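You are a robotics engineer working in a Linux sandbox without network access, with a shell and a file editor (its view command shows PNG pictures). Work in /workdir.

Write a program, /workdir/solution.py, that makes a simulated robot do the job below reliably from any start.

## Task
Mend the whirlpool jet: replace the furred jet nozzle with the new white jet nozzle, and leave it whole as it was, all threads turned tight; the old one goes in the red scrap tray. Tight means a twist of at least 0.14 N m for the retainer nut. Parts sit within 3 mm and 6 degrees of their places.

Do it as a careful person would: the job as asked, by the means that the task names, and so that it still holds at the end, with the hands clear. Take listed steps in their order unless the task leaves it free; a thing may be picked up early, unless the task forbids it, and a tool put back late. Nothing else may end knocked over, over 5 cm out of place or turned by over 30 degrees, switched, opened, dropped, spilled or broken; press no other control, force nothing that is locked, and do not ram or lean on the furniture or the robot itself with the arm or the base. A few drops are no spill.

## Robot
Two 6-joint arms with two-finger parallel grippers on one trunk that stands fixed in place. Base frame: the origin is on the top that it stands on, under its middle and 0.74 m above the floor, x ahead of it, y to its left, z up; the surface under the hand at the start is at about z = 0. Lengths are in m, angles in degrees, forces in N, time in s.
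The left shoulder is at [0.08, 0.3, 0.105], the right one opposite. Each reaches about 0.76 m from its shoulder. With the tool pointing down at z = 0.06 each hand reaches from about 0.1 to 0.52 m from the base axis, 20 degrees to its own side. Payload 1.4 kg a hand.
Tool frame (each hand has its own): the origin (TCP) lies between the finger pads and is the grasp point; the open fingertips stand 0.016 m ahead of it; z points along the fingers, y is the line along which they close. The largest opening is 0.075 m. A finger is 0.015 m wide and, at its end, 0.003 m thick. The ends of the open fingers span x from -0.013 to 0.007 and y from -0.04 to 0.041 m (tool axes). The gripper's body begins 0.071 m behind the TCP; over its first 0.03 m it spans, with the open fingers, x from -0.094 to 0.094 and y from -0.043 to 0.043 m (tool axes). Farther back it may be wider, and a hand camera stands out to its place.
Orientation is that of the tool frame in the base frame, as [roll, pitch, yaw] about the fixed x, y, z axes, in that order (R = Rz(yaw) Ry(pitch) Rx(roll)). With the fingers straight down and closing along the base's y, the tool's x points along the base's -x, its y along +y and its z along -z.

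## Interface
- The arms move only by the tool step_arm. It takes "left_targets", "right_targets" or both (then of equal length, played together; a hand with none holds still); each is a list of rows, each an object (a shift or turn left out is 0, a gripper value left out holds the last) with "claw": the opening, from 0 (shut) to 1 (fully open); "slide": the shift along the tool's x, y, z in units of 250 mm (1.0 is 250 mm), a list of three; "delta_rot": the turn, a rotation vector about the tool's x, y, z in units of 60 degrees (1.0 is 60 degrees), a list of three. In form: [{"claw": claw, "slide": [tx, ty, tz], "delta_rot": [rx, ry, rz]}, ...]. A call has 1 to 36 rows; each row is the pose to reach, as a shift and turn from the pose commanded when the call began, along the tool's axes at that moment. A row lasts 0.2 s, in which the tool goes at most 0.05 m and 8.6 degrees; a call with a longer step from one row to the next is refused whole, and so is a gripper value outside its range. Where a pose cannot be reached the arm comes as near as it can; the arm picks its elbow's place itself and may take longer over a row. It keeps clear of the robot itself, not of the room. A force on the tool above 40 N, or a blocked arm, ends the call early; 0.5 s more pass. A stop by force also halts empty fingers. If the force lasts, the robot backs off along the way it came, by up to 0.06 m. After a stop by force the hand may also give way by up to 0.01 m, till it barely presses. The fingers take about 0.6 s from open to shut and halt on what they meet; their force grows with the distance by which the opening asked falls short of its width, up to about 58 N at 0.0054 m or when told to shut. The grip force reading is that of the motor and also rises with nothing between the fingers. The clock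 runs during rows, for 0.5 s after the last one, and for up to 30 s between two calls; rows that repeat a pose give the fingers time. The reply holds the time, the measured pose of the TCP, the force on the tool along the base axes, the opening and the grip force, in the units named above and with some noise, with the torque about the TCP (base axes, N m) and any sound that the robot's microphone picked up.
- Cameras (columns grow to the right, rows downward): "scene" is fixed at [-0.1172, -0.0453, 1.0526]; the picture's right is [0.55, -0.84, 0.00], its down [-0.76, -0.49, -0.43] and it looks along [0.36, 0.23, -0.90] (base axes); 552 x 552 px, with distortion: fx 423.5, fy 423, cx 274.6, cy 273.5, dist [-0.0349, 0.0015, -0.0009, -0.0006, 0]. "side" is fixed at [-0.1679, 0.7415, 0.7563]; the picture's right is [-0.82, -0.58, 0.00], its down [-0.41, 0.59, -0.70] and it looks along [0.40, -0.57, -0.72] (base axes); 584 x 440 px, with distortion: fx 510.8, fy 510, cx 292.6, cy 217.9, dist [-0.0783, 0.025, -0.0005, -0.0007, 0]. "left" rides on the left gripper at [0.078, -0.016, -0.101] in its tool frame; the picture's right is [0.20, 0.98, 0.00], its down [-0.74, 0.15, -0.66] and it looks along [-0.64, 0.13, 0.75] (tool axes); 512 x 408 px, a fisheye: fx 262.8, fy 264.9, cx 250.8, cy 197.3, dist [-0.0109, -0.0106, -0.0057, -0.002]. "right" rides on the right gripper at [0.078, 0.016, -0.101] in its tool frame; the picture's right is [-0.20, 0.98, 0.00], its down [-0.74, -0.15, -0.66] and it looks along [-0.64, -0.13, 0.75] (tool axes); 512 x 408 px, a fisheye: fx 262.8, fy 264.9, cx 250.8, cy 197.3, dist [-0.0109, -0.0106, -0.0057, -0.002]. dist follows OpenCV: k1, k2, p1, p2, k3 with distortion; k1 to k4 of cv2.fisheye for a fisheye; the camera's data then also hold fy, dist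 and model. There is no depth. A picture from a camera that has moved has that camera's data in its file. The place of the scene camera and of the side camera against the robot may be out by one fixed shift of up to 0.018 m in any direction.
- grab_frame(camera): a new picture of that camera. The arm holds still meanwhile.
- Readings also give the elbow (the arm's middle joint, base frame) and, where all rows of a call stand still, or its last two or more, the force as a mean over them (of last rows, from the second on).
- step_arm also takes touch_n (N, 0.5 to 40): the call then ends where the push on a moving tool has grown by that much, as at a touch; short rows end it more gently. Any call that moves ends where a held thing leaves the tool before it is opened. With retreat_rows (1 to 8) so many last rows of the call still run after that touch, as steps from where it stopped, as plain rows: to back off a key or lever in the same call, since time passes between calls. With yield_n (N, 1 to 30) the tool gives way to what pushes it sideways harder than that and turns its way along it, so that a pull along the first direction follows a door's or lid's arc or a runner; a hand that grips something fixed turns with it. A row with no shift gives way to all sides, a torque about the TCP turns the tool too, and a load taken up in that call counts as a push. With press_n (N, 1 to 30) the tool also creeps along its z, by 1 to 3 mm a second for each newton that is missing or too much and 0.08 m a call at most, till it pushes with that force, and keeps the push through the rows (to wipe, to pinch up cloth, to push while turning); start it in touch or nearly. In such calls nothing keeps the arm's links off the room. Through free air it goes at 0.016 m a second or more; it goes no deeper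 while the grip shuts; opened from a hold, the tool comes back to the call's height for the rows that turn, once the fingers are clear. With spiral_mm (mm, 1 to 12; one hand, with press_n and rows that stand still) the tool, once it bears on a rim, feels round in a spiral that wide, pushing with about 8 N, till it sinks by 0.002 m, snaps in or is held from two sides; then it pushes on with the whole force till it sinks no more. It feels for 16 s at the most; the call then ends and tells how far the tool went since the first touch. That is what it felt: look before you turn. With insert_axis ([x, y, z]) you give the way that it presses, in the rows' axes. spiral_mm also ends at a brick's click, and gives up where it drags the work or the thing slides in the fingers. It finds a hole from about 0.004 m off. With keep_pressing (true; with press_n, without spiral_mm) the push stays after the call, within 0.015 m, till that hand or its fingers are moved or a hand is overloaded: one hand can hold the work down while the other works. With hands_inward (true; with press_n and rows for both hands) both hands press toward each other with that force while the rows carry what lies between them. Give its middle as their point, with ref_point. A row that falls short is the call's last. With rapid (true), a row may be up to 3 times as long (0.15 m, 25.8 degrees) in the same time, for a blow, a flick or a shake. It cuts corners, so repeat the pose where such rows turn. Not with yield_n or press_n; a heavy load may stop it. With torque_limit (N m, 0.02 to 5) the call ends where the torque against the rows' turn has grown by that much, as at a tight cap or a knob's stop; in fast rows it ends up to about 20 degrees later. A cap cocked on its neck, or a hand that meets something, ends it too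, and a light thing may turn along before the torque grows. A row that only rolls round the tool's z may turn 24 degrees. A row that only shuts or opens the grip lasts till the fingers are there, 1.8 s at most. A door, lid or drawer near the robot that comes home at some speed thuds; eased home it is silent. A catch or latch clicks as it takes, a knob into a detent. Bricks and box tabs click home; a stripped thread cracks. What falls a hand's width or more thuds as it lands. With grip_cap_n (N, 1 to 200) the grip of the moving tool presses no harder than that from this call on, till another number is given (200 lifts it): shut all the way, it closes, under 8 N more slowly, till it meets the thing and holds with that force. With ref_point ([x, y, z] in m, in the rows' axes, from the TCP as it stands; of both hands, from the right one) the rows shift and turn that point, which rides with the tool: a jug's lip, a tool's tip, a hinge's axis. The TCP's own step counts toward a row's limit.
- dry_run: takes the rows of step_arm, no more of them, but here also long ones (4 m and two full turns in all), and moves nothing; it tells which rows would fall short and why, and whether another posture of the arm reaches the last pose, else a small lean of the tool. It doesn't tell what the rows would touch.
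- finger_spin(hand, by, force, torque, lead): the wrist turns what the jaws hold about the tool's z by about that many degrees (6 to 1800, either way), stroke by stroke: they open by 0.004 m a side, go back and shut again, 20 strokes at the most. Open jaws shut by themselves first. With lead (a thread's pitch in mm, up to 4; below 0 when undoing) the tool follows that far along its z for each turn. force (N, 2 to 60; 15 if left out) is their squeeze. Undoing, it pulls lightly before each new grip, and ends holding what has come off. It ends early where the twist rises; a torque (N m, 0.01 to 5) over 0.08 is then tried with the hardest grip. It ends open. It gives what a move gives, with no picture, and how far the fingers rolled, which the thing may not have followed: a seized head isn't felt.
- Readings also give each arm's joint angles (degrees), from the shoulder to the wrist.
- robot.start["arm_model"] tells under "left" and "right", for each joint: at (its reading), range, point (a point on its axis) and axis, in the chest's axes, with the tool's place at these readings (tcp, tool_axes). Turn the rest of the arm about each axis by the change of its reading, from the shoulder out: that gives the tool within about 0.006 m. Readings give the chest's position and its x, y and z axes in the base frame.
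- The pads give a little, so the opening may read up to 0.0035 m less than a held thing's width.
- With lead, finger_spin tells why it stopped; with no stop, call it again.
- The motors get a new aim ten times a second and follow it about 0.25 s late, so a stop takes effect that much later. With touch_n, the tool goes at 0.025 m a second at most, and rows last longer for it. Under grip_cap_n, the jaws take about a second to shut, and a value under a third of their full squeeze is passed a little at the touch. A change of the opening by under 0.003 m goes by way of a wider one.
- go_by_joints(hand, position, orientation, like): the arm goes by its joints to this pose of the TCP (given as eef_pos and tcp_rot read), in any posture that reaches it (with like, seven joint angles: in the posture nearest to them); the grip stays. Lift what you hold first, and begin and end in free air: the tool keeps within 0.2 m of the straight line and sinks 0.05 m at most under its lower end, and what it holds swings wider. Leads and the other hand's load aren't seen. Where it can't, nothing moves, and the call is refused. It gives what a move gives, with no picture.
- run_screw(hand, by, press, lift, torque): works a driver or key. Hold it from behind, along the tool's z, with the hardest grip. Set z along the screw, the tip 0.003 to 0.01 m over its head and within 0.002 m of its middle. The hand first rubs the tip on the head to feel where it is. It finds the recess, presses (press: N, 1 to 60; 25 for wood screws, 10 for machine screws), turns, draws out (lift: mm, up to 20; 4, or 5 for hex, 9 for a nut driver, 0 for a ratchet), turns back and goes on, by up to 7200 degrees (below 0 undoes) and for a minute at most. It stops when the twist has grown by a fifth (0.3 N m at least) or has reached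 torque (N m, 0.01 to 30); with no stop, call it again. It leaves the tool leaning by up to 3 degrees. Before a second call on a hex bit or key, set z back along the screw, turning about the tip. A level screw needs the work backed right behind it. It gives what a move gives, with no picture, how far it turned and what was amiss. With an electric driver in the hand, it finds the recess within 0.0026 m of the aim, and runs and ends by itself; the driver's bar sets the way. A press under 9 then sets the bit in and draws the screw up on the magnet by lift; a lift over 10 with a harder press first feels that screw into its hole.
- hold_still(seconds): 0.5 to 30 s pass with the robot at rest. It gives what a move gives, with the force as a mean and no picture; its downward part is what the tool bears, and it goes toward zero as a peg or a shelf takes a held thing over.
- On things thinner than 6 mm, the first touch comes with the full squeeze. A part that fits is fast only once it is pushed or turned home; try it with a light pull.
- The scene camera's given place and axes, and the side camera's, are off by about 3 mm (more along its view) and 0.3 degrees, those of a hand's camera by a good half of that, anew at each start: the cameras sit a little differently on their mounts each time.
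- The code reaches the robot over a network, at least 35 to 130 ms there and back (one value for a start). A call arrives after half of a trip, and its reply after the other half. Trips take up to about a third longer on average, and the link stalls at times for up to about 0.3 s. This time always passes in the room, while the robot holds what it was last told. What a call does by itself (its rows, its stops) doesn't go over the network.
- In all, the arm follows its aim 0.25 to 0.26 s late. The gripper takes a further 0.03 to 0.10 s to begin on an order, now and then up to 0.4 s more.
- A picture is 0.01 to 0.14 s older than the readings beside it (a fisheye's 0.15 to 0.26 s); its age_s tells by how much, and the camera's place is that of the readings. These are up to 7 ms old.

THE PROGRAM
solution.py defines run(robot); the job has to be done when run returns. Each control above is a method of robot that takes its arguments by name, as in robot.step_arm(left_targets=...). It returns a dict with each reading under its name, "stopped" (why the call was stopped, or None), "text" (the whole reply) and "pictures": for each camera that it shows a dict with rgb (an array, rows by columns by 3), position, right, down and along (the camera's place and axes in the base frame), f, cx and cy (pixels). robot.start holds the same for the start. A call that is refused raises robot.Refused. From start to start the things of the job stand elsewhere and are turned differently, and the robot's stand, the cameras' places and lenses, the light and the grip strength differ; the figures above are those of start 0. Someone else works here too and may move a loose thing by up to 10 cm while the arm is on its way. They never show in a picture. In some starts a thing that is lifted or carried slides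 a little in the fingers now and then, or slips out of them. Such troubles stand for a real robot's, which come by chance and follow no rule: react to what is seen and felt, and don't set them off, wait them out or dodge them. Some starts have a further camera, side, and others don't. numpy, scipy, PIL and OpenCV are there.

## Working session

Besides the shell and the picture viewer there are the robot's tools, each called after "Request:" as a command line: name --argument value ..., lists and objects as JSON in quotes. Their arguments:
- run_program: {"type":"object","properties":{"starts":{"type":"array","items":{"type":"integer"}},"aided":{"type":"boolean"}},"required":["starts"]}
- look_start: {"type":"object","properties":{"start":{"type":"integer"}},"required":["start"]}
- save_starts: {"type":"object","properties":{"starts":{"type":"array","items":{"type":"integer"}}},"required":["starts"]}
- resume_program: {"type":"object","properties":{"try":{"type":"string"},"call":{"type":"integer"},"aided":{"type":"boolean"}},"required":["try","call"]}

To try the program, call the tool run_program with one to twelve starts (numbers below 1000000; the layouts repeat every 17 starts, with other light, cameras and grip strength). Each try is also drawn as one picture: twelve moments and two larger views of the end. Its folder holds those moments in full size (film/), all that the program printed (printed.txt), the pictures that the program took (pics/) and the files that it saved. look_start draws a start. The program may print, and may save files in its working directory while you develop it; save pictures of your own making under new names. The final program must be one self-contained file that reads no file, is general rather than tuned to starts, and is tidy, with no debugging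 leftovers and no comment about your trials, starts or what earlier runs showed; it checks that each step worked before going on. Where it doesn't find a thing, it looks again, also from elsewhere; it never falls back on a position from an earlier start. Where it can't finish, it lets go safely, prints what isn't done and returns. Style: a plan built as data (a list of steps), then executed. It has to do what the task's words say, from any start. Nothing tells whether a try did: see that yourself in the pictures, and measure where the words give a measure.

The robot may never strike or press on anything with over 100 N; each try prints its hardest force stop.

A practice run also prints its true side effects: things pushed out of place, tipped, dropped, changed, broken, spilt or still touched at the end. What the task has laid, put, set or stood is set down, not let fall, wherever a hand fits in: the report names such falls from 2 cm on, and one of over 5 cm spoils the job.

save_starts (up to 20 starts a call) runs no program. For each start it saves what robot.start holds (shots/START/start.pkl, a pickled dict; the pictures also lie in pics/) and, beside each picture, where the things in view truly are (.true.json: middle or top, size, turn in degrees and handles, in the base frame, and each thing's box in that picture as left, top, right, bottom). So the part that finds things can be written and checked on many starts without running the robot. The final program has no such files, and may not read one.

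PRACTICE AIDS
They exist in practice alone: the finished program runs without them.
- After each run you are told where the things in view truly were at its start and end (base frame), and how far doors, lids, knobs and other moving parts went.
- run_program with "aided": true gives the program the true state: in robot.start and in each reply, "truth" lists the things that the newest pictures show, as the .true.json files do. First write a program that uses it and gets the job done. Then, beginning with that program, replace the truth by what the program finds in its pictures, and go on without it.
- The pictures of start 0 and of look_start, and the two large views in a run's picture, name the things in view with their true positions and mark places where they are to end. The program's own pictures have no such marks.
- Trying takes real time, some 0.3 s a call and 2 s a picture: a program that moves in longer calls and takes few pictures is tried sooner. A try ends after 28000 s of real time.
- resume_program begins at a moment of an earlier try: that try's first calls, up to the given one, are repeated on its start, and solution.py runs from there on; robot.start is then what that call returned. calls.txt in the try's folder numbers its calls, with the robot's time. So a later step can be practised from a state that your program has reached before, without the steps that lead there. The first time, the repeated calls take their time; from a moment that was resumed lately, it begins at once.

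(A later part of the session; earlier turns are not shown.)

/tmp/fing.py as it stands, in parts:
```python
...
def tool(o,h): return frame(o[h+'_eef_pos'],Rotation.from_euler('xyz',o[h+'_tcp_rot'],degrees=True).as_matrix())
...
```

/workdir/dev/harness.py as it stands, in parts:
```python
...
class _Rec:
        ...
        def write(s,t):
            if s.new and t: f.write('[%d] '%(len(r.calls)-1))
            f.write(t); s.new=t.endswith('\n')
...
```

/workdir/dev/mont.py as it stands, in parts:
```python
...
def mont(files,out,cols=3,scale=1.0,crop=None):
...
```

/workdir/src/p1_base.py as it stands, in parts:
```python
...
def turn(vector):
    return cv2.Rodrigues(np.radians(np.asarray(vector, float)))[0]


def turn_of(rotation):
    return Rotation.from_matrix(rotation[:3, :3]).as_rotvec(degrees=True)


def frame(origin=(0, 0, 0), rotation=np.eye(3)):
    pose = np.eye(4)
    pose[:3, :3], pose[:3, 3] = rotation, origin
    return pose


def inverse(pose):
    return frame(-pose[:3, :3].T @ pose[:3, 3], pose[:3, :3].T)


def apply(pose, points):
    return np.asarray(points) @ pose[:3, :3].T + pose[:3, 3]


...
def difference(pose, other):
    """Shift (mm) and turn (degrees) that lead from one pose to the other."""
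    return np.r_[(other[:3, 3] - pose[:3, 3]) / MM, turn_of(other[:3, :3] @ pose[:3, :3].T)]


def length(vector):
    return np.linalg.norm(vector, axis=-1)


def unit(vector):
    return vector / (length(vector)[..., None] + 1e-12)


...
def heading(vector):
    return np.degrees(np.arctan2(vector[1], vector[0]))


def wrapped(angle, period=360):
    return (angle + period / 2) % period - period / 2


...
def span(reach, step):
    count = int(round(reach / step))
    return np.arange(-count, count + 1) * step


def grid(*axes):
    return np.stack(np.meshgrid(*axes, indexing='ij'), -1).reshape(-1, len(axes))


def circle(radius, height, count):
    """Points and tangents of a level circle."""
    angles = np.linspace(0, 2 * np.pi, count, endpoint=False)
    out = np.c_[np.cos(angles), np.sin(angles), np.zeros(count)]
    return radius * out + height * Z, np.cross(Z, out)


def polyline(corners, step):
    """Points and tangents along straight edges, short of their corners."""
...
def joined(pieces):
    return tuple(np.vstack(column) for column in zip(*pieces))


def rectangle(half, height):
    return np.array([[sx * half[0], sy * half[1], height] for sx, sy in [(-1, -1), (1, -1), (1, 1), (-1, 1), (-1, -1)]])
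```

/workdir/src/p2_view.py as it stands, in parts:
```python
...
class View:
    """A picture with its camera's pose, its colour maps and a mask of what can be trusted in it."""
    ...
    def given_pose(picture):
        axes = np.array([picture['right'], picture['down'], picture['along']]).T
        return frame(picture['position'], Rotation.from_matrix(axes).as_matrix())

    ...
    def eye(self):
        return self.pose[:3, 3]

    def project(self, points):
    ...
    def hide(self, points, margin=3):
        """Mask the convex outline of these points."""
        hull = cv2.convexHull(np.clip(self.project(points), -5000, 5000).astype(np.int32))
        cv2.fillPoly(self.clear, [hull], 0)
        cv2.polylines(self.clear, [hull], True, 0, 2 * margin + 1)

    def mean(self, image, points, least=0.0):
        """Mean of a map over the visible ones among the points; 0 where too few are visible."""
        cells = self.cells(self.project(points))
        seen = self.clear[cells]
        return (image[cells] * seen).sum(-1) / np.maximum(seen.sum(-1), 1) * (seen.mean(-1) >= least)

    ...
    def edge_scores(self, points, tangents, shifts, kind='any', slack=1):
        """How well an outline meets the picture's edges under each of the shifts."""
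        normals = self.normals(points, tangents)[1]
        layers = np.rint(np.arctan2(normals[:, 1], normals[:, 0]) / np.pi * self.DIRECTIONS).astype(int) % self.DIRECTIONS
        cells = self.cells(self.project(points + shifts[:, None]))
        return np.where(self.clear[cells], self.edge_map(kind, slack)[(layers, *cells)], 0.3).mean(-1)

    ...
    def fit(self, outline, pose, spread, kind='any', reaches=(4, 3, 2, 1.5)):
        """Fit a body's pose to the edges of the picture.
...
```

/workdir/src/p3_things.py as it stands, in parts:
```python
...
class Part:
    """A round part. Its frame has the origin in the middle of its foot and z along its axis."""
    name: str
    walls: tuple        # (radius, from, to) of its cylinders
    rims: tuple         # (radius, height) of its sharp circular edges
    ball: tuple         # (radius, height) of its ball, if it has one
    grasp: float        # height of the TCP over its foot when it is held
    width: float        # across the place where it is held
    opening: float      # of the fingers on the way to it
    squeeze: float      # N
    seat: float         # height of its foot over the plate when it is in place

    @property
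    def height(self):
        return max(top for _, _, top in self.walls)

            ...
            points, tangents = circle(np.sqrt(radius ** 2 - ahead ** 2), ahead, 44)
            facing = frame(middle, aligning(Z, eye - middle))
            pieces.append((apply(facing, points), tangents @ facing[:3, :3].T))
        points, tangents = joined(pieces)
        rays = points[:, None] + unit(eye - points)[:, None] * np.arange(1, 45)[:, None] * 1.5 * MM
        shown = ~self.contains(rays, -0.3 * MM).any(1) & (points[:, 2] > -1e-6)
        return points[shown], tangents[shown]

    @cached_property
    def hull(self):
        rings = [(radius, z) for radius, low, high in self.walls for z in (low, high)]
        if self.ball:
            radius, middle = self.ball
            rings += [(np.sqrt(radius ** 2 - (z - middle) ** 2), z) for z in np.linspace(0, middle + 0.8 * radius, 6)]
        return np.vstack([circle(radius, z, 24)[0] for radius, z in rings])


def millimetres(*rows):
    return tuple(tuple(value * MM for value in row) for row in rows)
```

View /workdir/v/a.png

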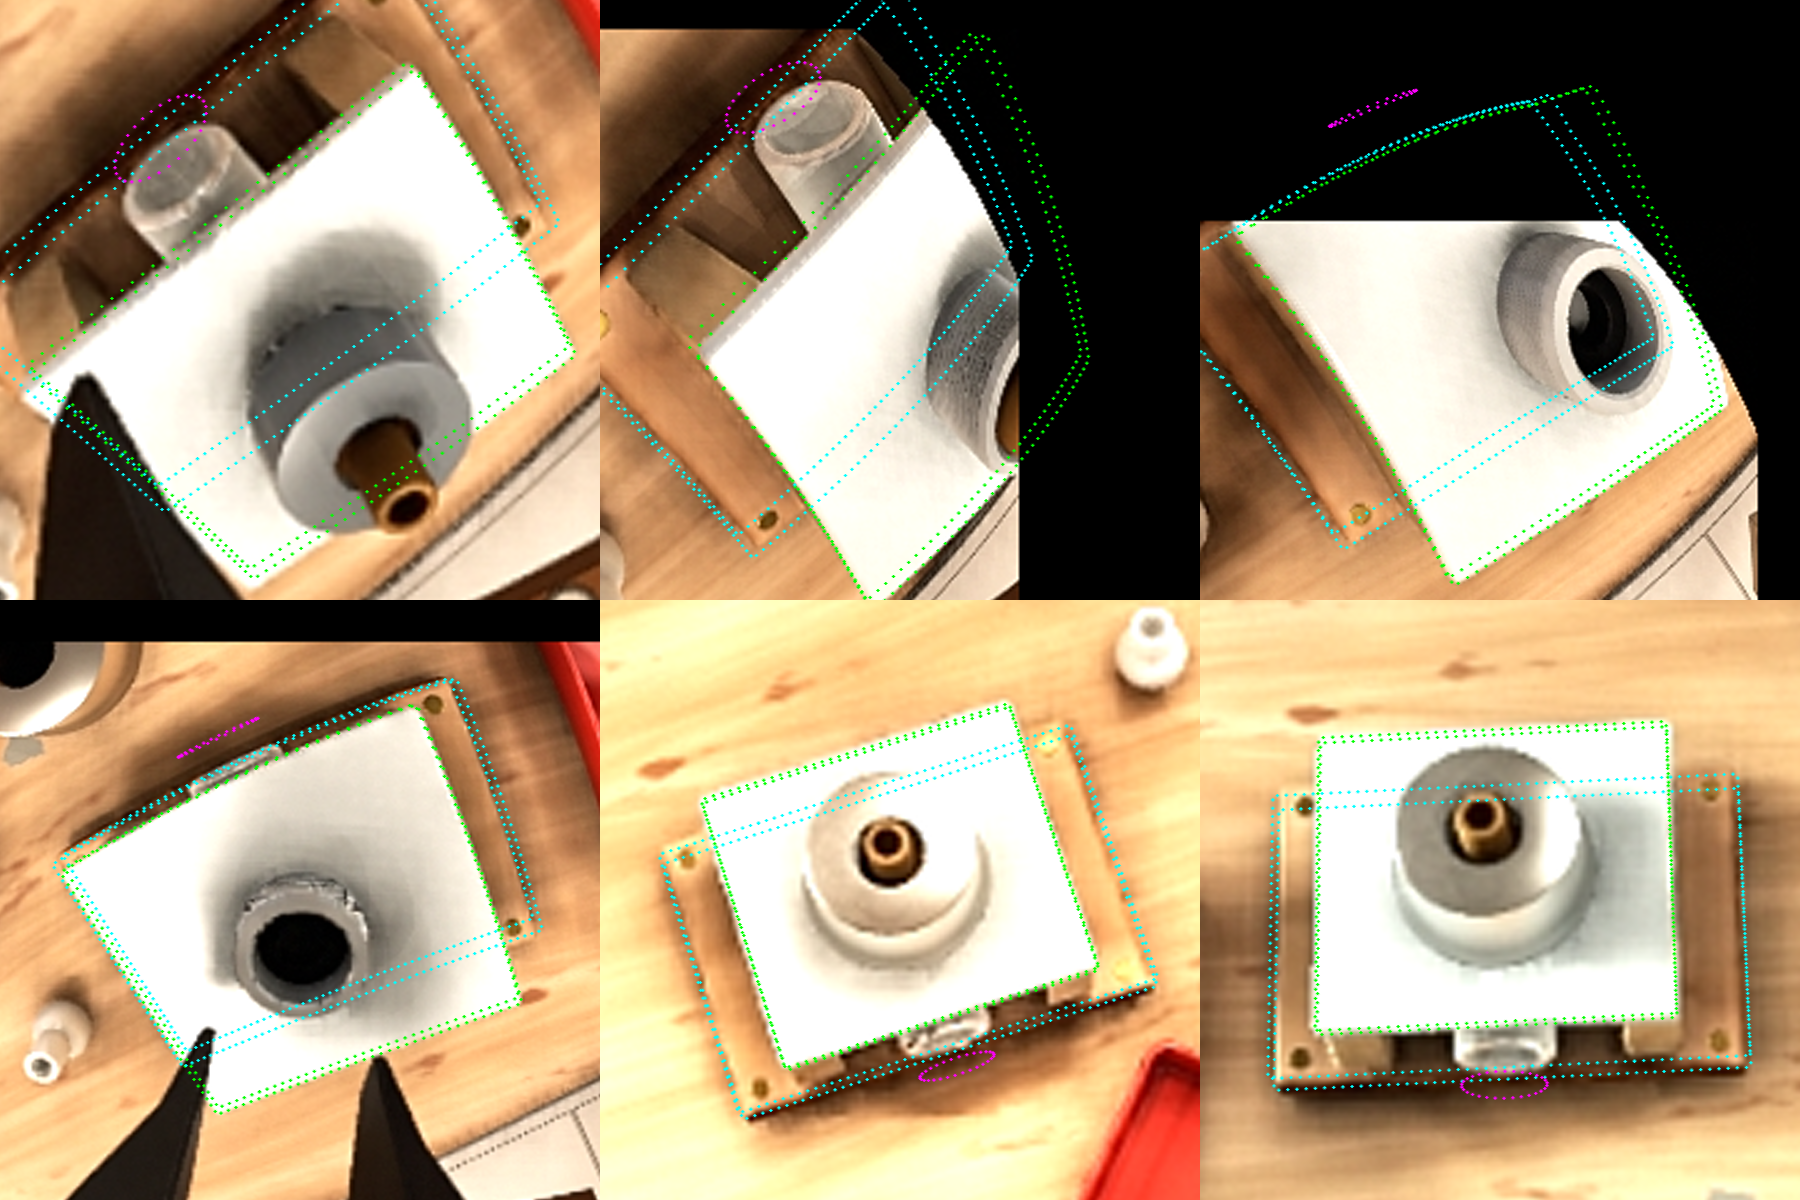

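View /workdir/v/b.png

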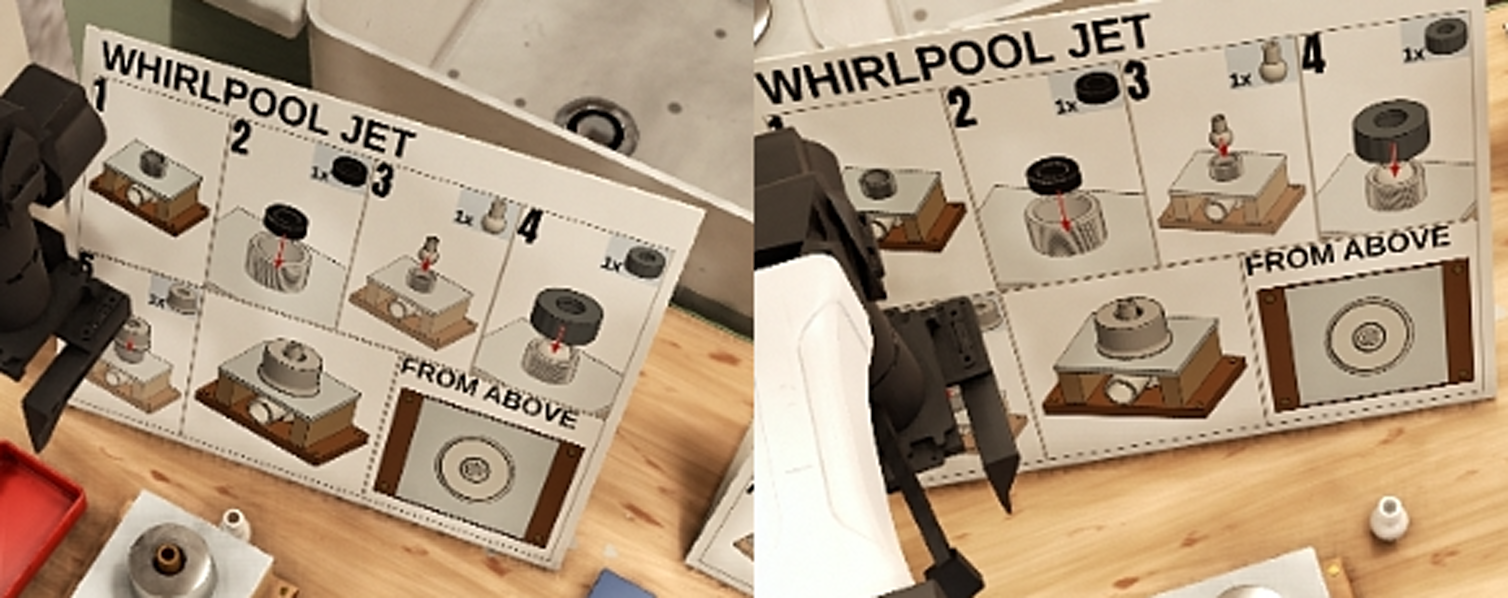

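```bash
cd /workdir/src && python3 - <<'E'
s=open('p3_things.py').read()
s=s.replace("    grasp: float        # height of the TCP over its foot when it is held\n","    face: tuple         # (radius, height) of a circle that shows its colour\n    colour: str         # the colour map in which it stands out\n    grasp: float        # height over its foot at which the pads hold it\n")
s=s.replace('''def millimetres(*rows):
    return tuple(tuple(value * MM for value in row) for row in rows)

''','''def millimetres(*rows):
    return tuple(tuple(value * MM for value in row) for row in rows)


def nozzle(name, colour):
    return Part(name, walls=millimetres((7.7, 19.5, 36)), rims=millimetres((7.7, 36), (4.5, 36)), ball=(13 * MM, 9 * MM),
                face=(8 * MM, 12 * MM), colour=colour, grasp=30 * MM, width=14 * MM, opening=32 * MM, squeeze=20,
                seat=9 * MM)


RING = Part('trim ring', walls=millimetres((28.3, 3.2, 34), (31.8, 0, 3.2)),
            rims=millimetres((28.3, 34), (12.1, 34), (31.8, 0)), ball=(), face=(20 * MM, 34 * MM), colour='grey',
            grasp=16 * MM, width=55.7 * MM, opening=75 * MM, squeeze=30, seat=0.0)
NUT = Part('retainer nut', walls=millimetres((24.25, 0, 20.4)), rims=millimetres((24.25, 20.4), (10.7, 20.4), (24.25, 0)),
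           ball=(), face=(17 * MM, 20 * MM), colour='grey', grasp=10.5 * MM, width=47.5 * MM, opening=68 * MM, squeeze=30,
           seat=8 * MM)
FURRED = nozzle('furred nozzle', 'brown')
WHITE = nozzle('white nozzle', 'pale')

PLATE_HALF, PLATE_TOP, PLATE_THICKNESS = np.array([50, 55.9]) * MM, 56 * MM, 3.5 * MM
BOARD_HALF, BOARD_TOP = np.array([51, 77]) * MM, 12 * MM
BOSS_RADIUS, BOSS_HEIGHT = 19.5 * MM, 19 * MM
TRAY_HALF, TRAY_RIM, TRAY_FLOOR = np.array([42.5, 60]) * MM, 26 * MM, 4 * MM


def plate_outline(eye):
    """The plate's border: of a side that faces the eye, the lower edge shows."""
    corners, pieces = rectangle(PLATE_HALF, 0), []
    for a, b in zip(corners[:-1], corners[1:]):
        facing = np.cross(b - a, Z) @ (eye - a) > 0
        pieces.append(polyline(np.array([a, b]) - facing * PLATE_THICKNESS * Z, 3.5 * MM))
    return joined(pieces)


@dataclass
class Block:
    """An upright prism on the table that the hand has to keep clear of."""
    pose: np.ndarray
    half: np.ndarray
    top: float
    rounding: float = 0.0

    @classmethod
    def round(cls, place, radius, top):
        return cls(frame(place), np.array([radius, radius]), top, radius)

    def distance(self, points):
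        beyond = abs(apply(inverse(self.pose), points)[..., :2]) - self.half + self.rounding
        aside = length(np.maximum(beyond, 0)) + np.minimum(beyond.max(-1), 0) - self.rounding
        over = points[..., 2] - self.top
        return np.hypot(np.maximum(aside, 0), np.maximum(over, 0)) + np.minimum(np.maximum(aside, over), 0)

    @property
    def hull(self):
        rim = circle(self.rounding, 0, 20)[0] if self.rounding else polyline(rectangle(self.half, 0), 5 * MM)[0]
        foot = apply(self.pose, rim) * [1, 1, 0]
        return np.vstack([foot, foot + self.top * Z])


class Table:
    """Where bare table has been seen, and where something unknown stands on it."""

    CELL = 4 * MM

    def __init__(self):
        xs, ys = np.arange(-0.1, 0.7, self.CELL), np.arange(-0.8, 0.8, self.CELL)
        self.points = grid(xs, ys, [0.0]).reshape(len(xs), len(ys), 3)
        self.seen = np.zeros((len(xs), len(ys)), bool)
        self.bare = self.seen.copy()
        self.to_unknown = np.ones(self.seen.shape)
        self.to_doubtful = np.zeros(self.seen.shape)

    def learn(self, view):
        """Take in a picture in which the robot and the known things are masked."""
        cells = view.cells(view.project(self.points))
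        steep = length((self.points - view.eye)[..., :2]) < 1.5 * view.eye[2]
        visible = (view.clear[cells] > 0) & steep
        self.seen |= visible
        self.bare |= visible & (view.wood[cells] > 0.5)
        unknown = self.without_specks(self.seen & ~self.bare)
        gaps = ~unknown & ~self.without_specks(~unknown, 7)
        self.to_unknown = self.distances(unknown | gaps)
        self.to_doubtful = self.distances(unknown | gaps | self.without_specks(~self.seen))

    @staticmethod
    def without_specks(mask, size=5):
        disc = cv2.getStructuringElement(cv2.MORPH_ELLIPSE, (size, size))
        return cv2.morphologyEx(mask.astype(np.uint8), cv2.MORPH_OPEN, disc) > 0

    def distances(self, mask):
        outside, inside = (cv2.distanceTransform(side.astype(np.uint8), cv2.DIST_L2, 5) for side in (~mask, mask))
        return np.minimum((outside - inside) * self.CELL, 1.0)

    def read(self, field, points):
        cells = (points[..., :2] - self.points[0, 0, :2]) / self.CELL
        return map_coordinates(field, np.moveaxis(cells, -1, 0), order=1, mode='nearest')

    def distance(self, points):
        """To what is unknown, which is taken to be the taller the wider it is."""
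        aside, over = self.read(self.to_unknown, points), points[..., 2] - 50 * MM
        return np.maximum(aside, np.minimum(over, (over + 3 * (aside + 20 * MM)) / 3.2))


# ---------------------------------------------------------------- finding things in pictures

def find_rectangle(view, image, half, height, places):
    """The level rectangle that the colour map fills best, and a score up to 1."""
    places = places * [1, 1, 0] + height * Z
    rough = (view.mean(image, places[:, None] + circle(0.85 * min(half), 0, 16)[0], 0.3)
             - view.mean(image, places[:, None] + circle(1.15 * length(half), 0, 16)[0]))
    places = places[np.argsort(-rough)[:300]]
    inner, outer = (polyline(rectangle(half + margin, 0), 12 * MM)[0] for margin in (-7 * MM, 7 * MM))
    yaws = np.arange(-90, 90, 5)
    scores = np.array([view.mean(image, places[:, None] + inner @ turn(yaw * Z).T, 0.5)
                       * view.mean(1 - image, places[:, None] + outer @ turn(yaw * Z).T, 0.5) for yaw in yaws])
    rows, columns = np.nonzero(scores >= scores.max() - 0.02)
    near = length(places[columns] - places[scores.max(0).argmax()]) < 20 * MM
    yaw = np.degrees(np.angle(np.exp(2j * np.radians(yaws[rows[near]])).mean())) / 2
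    return frame(places[columns[near]].mean(0), turn(yaw * Z)), scores.max()


def part_scores(view, part, rotation, places, slack=1):
    """For each place of its foot, from 0 to 1: does the part stand there, turned like this?"""
    colour = view.mean(getattr(view, part.colour), places[:, None] + circle(*part.face, 10)[0] @ rotation.T, 0.5)
    scores = np.zeros(len(places))
    likely = np.flatnonzero(colour > 0.5)
    tiles = np.floor(places[likely, :2] / (0.2 * view.eye[2])) @ [1, 1000]
    for tile in np.unique(tiles):
        some = likely[tiles == tile]
        pose = frame(places[some].mean(0), rotation)
        points, tangents = part.outline(apply(inverse(pose), view.eye))
        scores[some] = view.edge_scores(points @ rotation.T, tangents @ rotation.T, places[some], slack=slack)
    return scores * colour
''')
open('p3_things.py','w').write(s)
s=open('p2_view.py').read()
s=s.replace('''    @cached_property
    def wood(self):
''','''    @cached_property
    def brown(self):
        return np.clip((self.warmth - 1.25) / 0.25, 0, 1) * (1 - self.red)

    @cached_property
    def wood(self):
''')
open('p2_view.py','w').write(s)
E
cat > p4_arm.py <<'E'


# ---------------------------------------------------------------- the arm

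FINGER = millimetres((15.5, -6.5, 7, 3), (-8, -23, 8, 6.5), (-40, -46, 11, 22), (-62, -82, 11, 26))  # z, x, x, thickness
FINGER_EDGE = np.array(millimetres((7, 6.3, -7.7), (7, 2.3, 14.8), (6, 0, 15), (-6.2, 0, 14.5), (-28, 0, -15)))
PALM = millimetres((-94, 11), (-45, 45), (-100, -66))
WRIST = millimetres((-89, 1), (-45, 45), (-240, -100))
PAD = 10 * MM           # the pads hold a part this far ahead of the TCP
FULL_OPENING = 75 * MM


def finger_pieces(opening):
    """The convex pieces of both fingers, as points on their surface."""
    pieces = []
    for side in (-1, 1):
        for near, far in zip(FINGER[:-1], FINGER[1:]):
            pieces.append(np.array([[x, side * (opening / 2 + y), z]
                                    for z, back, front, thickness in np.linspace(near, far, 5)
                                    for x in np.linspace(back, front, 4) for y in (0, thickness)]))
    return pieces


def finger_outline(opening):
    return joined([polyline((FINGER_EDGE + opening / 2 * Y) * [1, side, 1], 1.5 * MM) for side in (-1, 1)])


def box_points(box):
    return grid(*[np.linspace(low, high, 5) for low, high in box])


class Chain:
    """Kinematics of the six joints of one arm."""

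    JOINTS = [0, 1, 3, 4, 5, 6]

    def __init__(self, start, hand):
        model, chest = start['arm_model'][hand], np.array(start['chest position'])
        self.home, self.limits, self.points, self.axes = (
            np.array(model[key], float)[self.JOINTS] for key in ('at', 'range', 'point', 'axis'))
        self.points, self.axes = self.points + chest, unit(self.axes)
        self.tool = frame(model['tcp'] + chest, Rotation.from_matrix(np.array(model['tool_axes']).T).as_matrix())
        self.base = self.points[0] * [1, 1, 0]

    def links(self, joints):
        """The tool's pose, and a point and the direction of each joint's axis."""
        pose, points, axes = np.eye(4), [], []
        for point, axis, angle in zip(self.points, self.axes, joints - self.home):
            points.append(apply(pose, point))
            axes.append(pose[:3, :3] @ axis)
            rotation = turn(axis * angle)
            pose = pose @ frame(point - rotation @ point, rotation)
        return pose @ self.tool, np.array(points), np.array(axes)

    def pose(self, joints):
        return self.links(joints)[0]

    def solve(self, goal, near=None):
        if near is None:
            near = self.home.copy()
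            near[0] += self.axes[0, 2] * wrapped(heading(goal[:3, 3] - self.base) - heading(self.tool[:3, 3] - self.base))
        joints = np.array(near, float)
        for _ in range(50):
            pose, points, axes = self.links(joints)
            jacobian = np.r_[np.cross(axes, pose[:3, 3] - points).T, axes.T]
            miss = difference(pose, goal) * np.repeat([MM, np.pi / 180], 3)
            step = np.degrees(np.linalg.solve(jacobian.T @ jacobian + 1e-6 * np.eye(6), jacobian.T @ miss))
            joints += step / max(1, abs(step).max() / 20)
            if abs(step).max() < 1e-3:
                break
        return joints


class Arm:
    """One arm: its moves, with the joints' friction and the errors of their readings allowed for."""

    FRICTION = np.array([0.45, 0.8, 0.9, 0.65, 0.8, 0.65])     # by so much a moving joint trails its aim
    FINEST = np.array([0.06, 0.08, 0.08, 0.15, 0.15, 0.25])     # smaller corrections of a joint are not tried
    LIMIT_MARGIN = 2.0
    MOST_ROWS = 36

    def __init__(self, robot, hand):
        self.robot, self.hand = robot, hand
        self.chain = Chain(robot.start, hand)
        self.offsets = np.zeros(6)
        self.joints = self.chain.home
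        self.read(robot.start)
        self.aim = self.joints.copy()
        self.opening = FULL_OPENING
        self.mount = inverse(self.pose) @ View.given_pose(robot.start['pictures'][hand])

    def read(self, reply):
        self.reply = reply
        rotation = Rotation.from_euler('xyz', reply[self.hand + '_tcp_rot'], degrees=True).as_matrix()
        self.joints = self.chain.solve(frame(reply[self.hand + '_eef_pos'], rotation), self.joints)
        self.width = reply[self.hand + '_grip_width']

    @property
    def pose(self):
        return self.chain.pose(self.joints + self.offsets)

    @property
    def twist(self):
        return self.reply[self.hand + '_torque'][2]

    def bearing(self, place):
        return heading(place - self.chain.base)

    def joints_for(self, pose, near=None):
        return self.chain.solve(pose, None if near is None else near + self.offsets) - self.offsets

    def within_reach(self, pose):
        joints, (low, high) = self.joints_for(pose), self.chain.limits.T
        return (np.all((joints > low + self.LIMIT_MARGIN) & (joints < high - self.LIMIT_MARGIN))
                and abs(difference(self.chain.pose(joints + self.offsets), pose)).max() < 0.5)

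    def eased(self, pose):
        """The pose, leaned as far as it takes to keep the wrist off its stop."""
        for _ in range(6):
            joints = self.joints_for(pose)
            excess = joints[3] - (self.chain.limits[3, 1] - self.LIMIT_MARGIN - 0.5)
            if excess < 0.1:
                break
            axis = self.chain.links(joints + self.offsets)[2][3]
            pose = frame(pose[:3, 3], turn(-0.7 * excess * axis) @ pose[:3, :3])
        return pose

    def rows(self, path):
        back = inverse(self.chain.pose(self.aim))
        steps = [back @ self.chain.pose(joints) for joints in path]
        return [{'claw': self.opening / FULL_OPENING, 'slide': (step[:3, 3] / 0.25).tolist(),
                 'delta_rot': (turn_of(step) / 60).tolist()} for step in steps]

    def keeps_off_itself(self, pose):
        goal = self.joints_for(pose)
        text = self.robot.dry_run(**{self.hand + '_targets': self.rows(np.linspace(self.aim, goal, 7)[1:])})['text']
        print('DRY', text)
        return 'row 6' not in text

    def play(self, path, free=True, **options):
        """Aim the joints along a path. Returns why the robot stopped early, if it did."""
        low, high = self.chain.limits.T
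        fine = [self.aim]
        for joints in np.clip(path, low + 0.2, high - 0.2):
            step = difference(self.chain.pose(fine[-1]), self.chain.pose(joints))
            fine += list(np.linspace(fine[-1], joints, 2 + int(max(length(step[:3]) / 45, length(step[3:]) / 8.2)))[1:])
        for piece in np.array_split(fine[1:], -(-(len(fine) - 1) // (self.MOST_ROWS - 16))):
            before = self.joints
            self.read(self.robot.step_arm(**{self.hand + '_targets': self.rows(piece)}, **options))
            if self.reply['stopped']:
                self.aim = self.joints.copy()
                return self.reply['stopped']
            self.aim = piece[-1]
        if free:
            moved = self.joints - before
            self.aim = self.joints + np.where(abs(moved) > 0.25, np.sign(moved) * self.FRICTION,
                                              np.clip(self.aim - self.joints, -self.FRICTION, self.FRICTION))
        return None

    def follow(self, path, **options):
        """Take the joints along a path, each aimed ahead by what its friction holds it back."""
        steps = np.diff([self.joints, *path], axis=0)
        aims = np.array(path) + np.clip(steps * len(path) / 0.25, -1, 1) * self.FRICTION
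        return self.play([*aims, aims[-1]], **options)

    def through(self, poses, **options):
        path = [self.joints]
        for pose in poses:
            path.append(self.joints_for(pose, path[-1]))
        return self.follow(path[1:], **options)

    def line(self, goal, pace=25 * MM, **options):
        """Go straight to a pose, by pace in each row."""
        now = self.pose
        way = difference(now, goal)
        count = 1 + int(max(length(way[:3]) * MM / pace, length(way[3:]) / 7))
        return self.through([frame(now[:3, 3] + share * way[:3] * MM, turn(share * way[3:]) @ now[:3, :3])
                             for share in np.arange(1, count + 1) / count], **options)

    def settle(self, goal, tolerance=0.7 * MM, tries=5):
        wanted = self.joints_for(goal, self.joints)
        for _ in range(tries):
            miss = difference(self.pose, goal)
            if length(miss[:3]) * MM < tolerance and length(miss[3:]) < 0.6:
                break
            lack = wanted - self.joints
            self.play([wanted + 0.85 * self.FRICTION * np.sign(lack) * (abs(lack) > self.FINEST)])

    def relax(self):
        """Stop pushing on what the hand touches."""
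        self.play([self.joints], free=False)

    def set_fingers(self, opening, rows=3, **options):
        self.opening = opening
        self.play([self.aim] * rows, free=False, **options)

    def surface(self, opening):
        """Points on the hand, in the tool's frame."""
        camera = self.mount[:3, 3] + box_points([(-16 * MM, 16 * MM)] * 3)[::4]
        stalk = np.linspace(self.mount[:3, 3], [0, 0, -0.11], 5)
        return np.vstack([*finger_pieces(opening), box_points(PALM), box_points(WRIST), camera, stalk])

    def look(self):
        """A picture of the hand's camera, with the hand masked."""
        picture = self.robot.grab_frame(camera=self.hand)['pictures'][self.hand]
        view, pose = View(picture, self.pose @ self.mount), self.pose
        for piece in [*finger_pieces(self.width), box_points(PALM), box_points(WRIST)]:
            view.hide(apply(pose, piece), 4)
        return view

    def hide_in(self, view):
        """Mask this arm in a picture of a fixed camera."""
        pose, points, _ = self.chain.links(self.joints + self.offsets)
        ball = 50 * MM * np.vstack([circle(1, 0, 12)[0], Z, -Z])
        knuckles = [self.chain.base, *points[1:4], apply(pose, np.mean(WRIST, axis=1))]
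        for a, b in zip(knuckles[:-1], knuckles[1:]):
            view.hide(np.vstack([a + ball, b + ball]), 1)
        view.hide(apply(pose, self.surface(self.width)), 2)

    def find_fingers(self, view):
        """How far the fingers show from where the camera's mount puts them, in the tool's frame; None if unclear."""
        bare = View(view.lens, self.mount)
        outline = finger_outline(FULL_OPENING)
        shifts = grid(span(5 * MM, 0.5 * MM), span(5 * MM, 0.5 * MM), span(4 * MM, MM))
        rough = frame(shifts[bare.edge_scores(*outline, shifts).argmax()])
        pose, share = bare.fit(lambda eye: outline, rough, np.array([2, 2, 2, 0.2, 0.2, 0.2]))
        return pose[:3, 3] if share > 0.7 else None
E
cat > /tmp/lib.py <<'E'
import sys,pickle,json,glob,time,os
for f in sorted(glob.glob('/workdir/src/p*.py')): exec(compile(open(f).read(),f,'exec'))
np.set_printoptions(precision=2,suppress=True,linewidth=190)
sys.path.insert(0,'/workdir/dev'); from mont import mont
class Fake:
    def __init__(s,st): s.start=st
def shot(k):
    st=pickle.load(open(f'/workdir/shots/{k}/start.pkl','rb')); T={}
    for cam in ['scene','side','left','right']:
        f=f'/workdir/shots/{k}/pics/000_{cam}.true.json'
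        if os.path.exists(f):
            j=json.load(open(f)); j=j if isinstance(j,list) else [v for v in j.values() if isinstance(v,list)][0]
            for t in j: T[t['name']]=t
    return st,T
E
cp /tmp/lib.py /workdir/dev/lib.py; cat > /tmp/t1.py <<'E'
exec(open('/workdir/dev/lib.py').read())
ims=[]
for k in range(17):
    st,T=shot(k); arms=[Arm(Fake(st),h) for h in ['left','right']]; s='%2d'%k
    for cam in ['scene','side']:
        v=View(st['pictures'][cam]); t0=time.time()
        for a in arms: a.hide_in(v)
        P=grid(np.arange(.05,.5,.004),np.arange(-.55,.55,.004),[0])
        J,sj=find_rectangle(v,v.pale,PLATE_HALF,PLATE_TOP,P); R,sr=find_rectangle(v,v.red,TRAY_HALF,.018,P)
        Jt=np.array((T.get('chrome trim ring') or T['furred jet nozzle'])['centre']); e=(J[:3,3]-Jt)*[1,1,0]
        s+=' |%s J %.2f %s %3.0f'%(cam,sj,(e[:2]*1000).round(),heading(J[:3,0]))
        if 'red scrap tray' in T: s+=' T %.2f %s'%(sr,((R[:3,3]-T['red scrap tray']['centre']-e)[:2]*1000).round())
        P=grid(np.arange(.05,.5,.002),np.arange(-.1,.55,.002),[0]); v.hide(Block(J,PLATE_HALF,PLATE_TOP).hull,1); S=part_scores(v,WHITE,np.eye(3),P)
        if 'white jet nozzle' in T:
            d=length((P-e-T['white jet nozzle']['centre'])[:,:2]); s+=' W %.2f other %.2f %s'%(S[d<.012].max(),S[d>.025].max(),P[d>.025][S[d>.025].argmax()][:2])
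        if cam=='scene' and k in (0,1,2,5,11,13): ims.append((v.rgb[...,::-1]*(0.5+0.5*v.clear[...,None])).astype(np.uint8))
    print(s,'%.1f'%(time.time()-t0))
mont(ims,'/workdir/v/a.png',3,0.8)
E
python3 /tmp/t1.py
```

```text
 0 |scene J 1.00 [ 4. -1.] -90 T 1.00 [-4.  5.] W 0.60 other 0.48 [ 0.16 -0.  ] |side J 0.96 [ 8. -1.]   0 T 0.95 [-2.  4.] W 0.00 other 0.36 [0.47 0.48] 0.5
 1 |scene J 0.99 [-6.  3.]   0 W 0.69 other 0.37 [0.43 0.01] |side J 0.72 [ 2. 13.]   0 W 0.68 other 0.42 [0.5  0.34] 0.8
 2 |scene J 0.99 [0. 9.]   0 T 1.00 [-1. -3.] W 0.64 other 0.46 [0.5  0.17] |side J 0.77 [12. 24.]  -2 T 0.70 [  7. -27.] W 0.49 other 0.30 [0.31 0.01] 0.6
 3 |scene J 0.95 [-1.  8.]   1 T 0.96 [-0. -4.] W 0.71 other 0.39 [0.48 0.17] |side J 0.92 [ 2. 17.]  -2 T 0.69 [ 2. -4.] W 0.70 other 0.40 [0.49 0.2 ] 0.7Traceback (most recent call last):
  File "/tmp/t1.py", line 15, in <module>
    d=length((P-e-T['white jet nozzle']['centre'])[:,:2]); s+=' W %.2f other %.2f %s'%(S[d<.012].max(),S[d>.025].max(),P[d>.025][S[d>.025].argmax()][:2])
                                                                                       ~~~~~~~~~~~~~^^
    return umr_maximum(a, axis, None, out, keepdims, initial, where)
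ValueError: zero-size array to reduction operation maximum which has no identity
```

View /workdir/v/a.png

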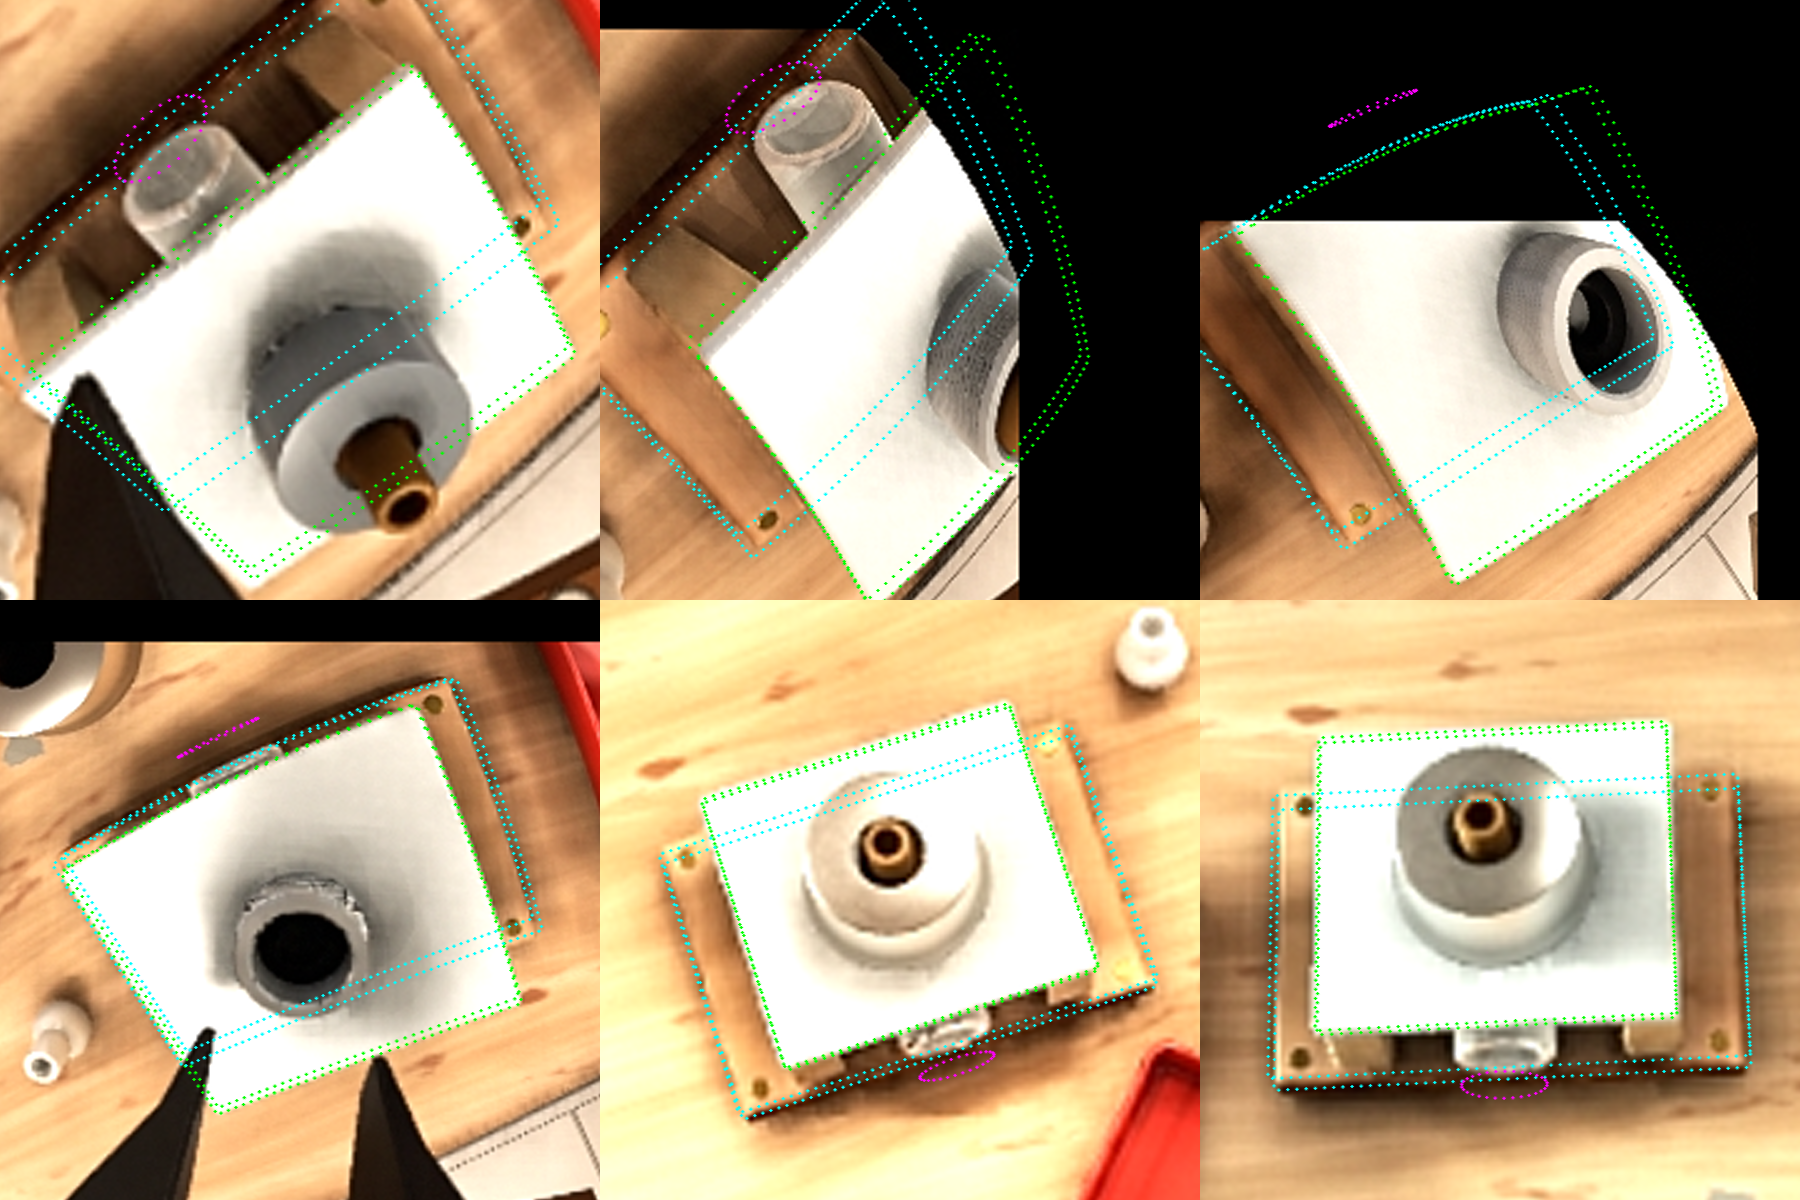

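```bash
cd /workdir; sed -i 's/S\[d<.012\].max()/S[d<.012].max(initial=0)/' /tmp/t1.py; python3 /tmp/t1.py
```

```text
 0 |scene J 1.00 [ 4. -1.] -90 T 1.00 [-4.  5.] W 0.60 other 0.48 [ 0.16 -0.  ] |side J 0.96 [ 8. -1.]   0 T 0.95 [-2.  4.] W 0.00 other 0.36 [0.47 0.48] 0.7
 1 |scene J 0.99 [-6.  3.]   0 W 0.69 other 0.37 [0.43 0.01] |side J 0.72 [ 2. 13.]   0 W 0.68 other 0.42 [0.5  0.34] 0.8
 2 |scene J 0.99 [0. 9.]   0 T 1.00 [-1. -3.] W 0.64 other 0.46 [0.5  0.17] |side J 0.77 [12. 24.]  -2 T 0.70 [  7. -27.] W 0.49 other 0.30 [0.31 0.01] 0.6
 3 |scene J 0.95 [-1.  8.]   1 T 0.96 [-0. -4.] W 0.71 other 0.39 [0.48 0.17] |side J 0.92 [ 2. 17.]  -2 T 0.69 [ 2. -4.] W 0.70 other 0.40 [0.49 0.2 ] 0.6
 4 |scene J 0.95 [ 6. -7.]   0 T 0.97 [-3.  1.] W 0.77 other 0.39 [0.49 0.22] |side J 0.77 [  14. -516.]   0 T 0.68 [-15. 516.] W 0.00 other 0.61 [0.39 0.02] 0.6
 5 |scene J 1.00 [ 4. -6.] -45 T 0.15 [-4. 55.] W 0.00 other 0.40 [0.47 0.51] |side J 0.99 [ 8. -7.]   0 T 0.91 [6. 0.] W 0.78 other 0.37 [ 0.32 -0.1 ] 0.5
 6 |scene J 0.96 [  18. -521.]   0 T 1.00 [-18. 524.] W 0.00 other 0.63 [0.29 0.22] |side J 0.83 [6. 9.]   0 T 0.31 [-57.   4.] W 0.70 other 0.40 [0.49 0.22] 0.5
 7 |scene J 0.91 [-5. -1.]  -1 T 0.98 [ 1. -1.] W 0.49 other 0.51 [0.49 0.15] |side J 0.81 [-14.   9.]   0 T 0.70 [ 8. -7.] W 0.49 other 0.42 [0.38 0.45] 0.5
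 8 |scene J 1.00 [-2. -1.]   0 T 1.00 [-2.  9.] W 0.76 other 0.52 [0.5  0.21] |side J 0.77 [4. 7.] -90 T 0.72 [  4. -13.] W 0.00 other 0.36 [0.27 0.2 ] 0.6
 9 |scene J 1.00 [-4. 13.]   0 T 0.23 [  5. -48.] W 0.68 other 0.39 [0.49 0.23] |side J 0.85 [-2. 15.]   0 T 0.83 [  4. -13.] W 0.54 other 0.39 [0.43 0.29] 0.6
10 |scene J 1.00 [-4. -1.]  -2 T 1.00 [-1.  0.] W 0.83 other 0.48 [0.48 0.02] |side J 0.81 [7. 9.]   2 T 0.69 [ -2. -11.] W 0.77 other 0.36 [0.35 0.49] 0.6
11 |scene J 1.00 [-7.  1.]  -1 T 1.00 [ 0. -4.] W 0.80 other 0.30 [0.48 0.41] |side J 0.73 [ 1. 19.]   2 T 0.11 [  22. -593.] W 0.00 other 0.37 [0.29 0.06] 0.6
12 |scene J 0.97 [-2.  5.]  -1 T 0.58 [-24.  -3.] W 0.77 other 0.56 [ 0.15 -0.1 ] |side J 0.83 [ 3. 17.]   1 T 0.64 [19. -7.] W 0.72 other 0.40 [0.43 0.29] 0.7
13 |scene J 1.00 [  16. -521.]   5 T 0.54 [-21. 537.] W 0.00 other 0.74 [0.14 0.17] |side J 0.91 [ 4. -3.]   0 T 0.95 [3. 0.] W 0.00 other 0.41 [0.49 0.36] 0.7
14 |scene J 0.95 [9. 7.]   0 T 0.91 [ 0. -1.] W 0.76 other 0.43 [0.5  0.26] |side J 0.79 [10. 13.]   2 T 0.66 [  5. -13.] W 0.59 other 0.41 [0.47 0.21] 0.6
15 |scene J 0.99 [-2.  1.]   0 T 1.00 [2. 0.] W 0.65 other 0.45 [0.47 0.18] |side J 0.75 [ 2. 13.]   2 T 0.79 [9. 1.] W 0.68 other 0.40 [0.49 0.23] 0.7
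16 |scene J 0.98 [6. 2.]   2 W 0.68 other 0.31 [0.49 0.29] |side J 0.81 [10. 17.]   0 W 0.51 other 0.34 [0.4  0.52] 0.6
```

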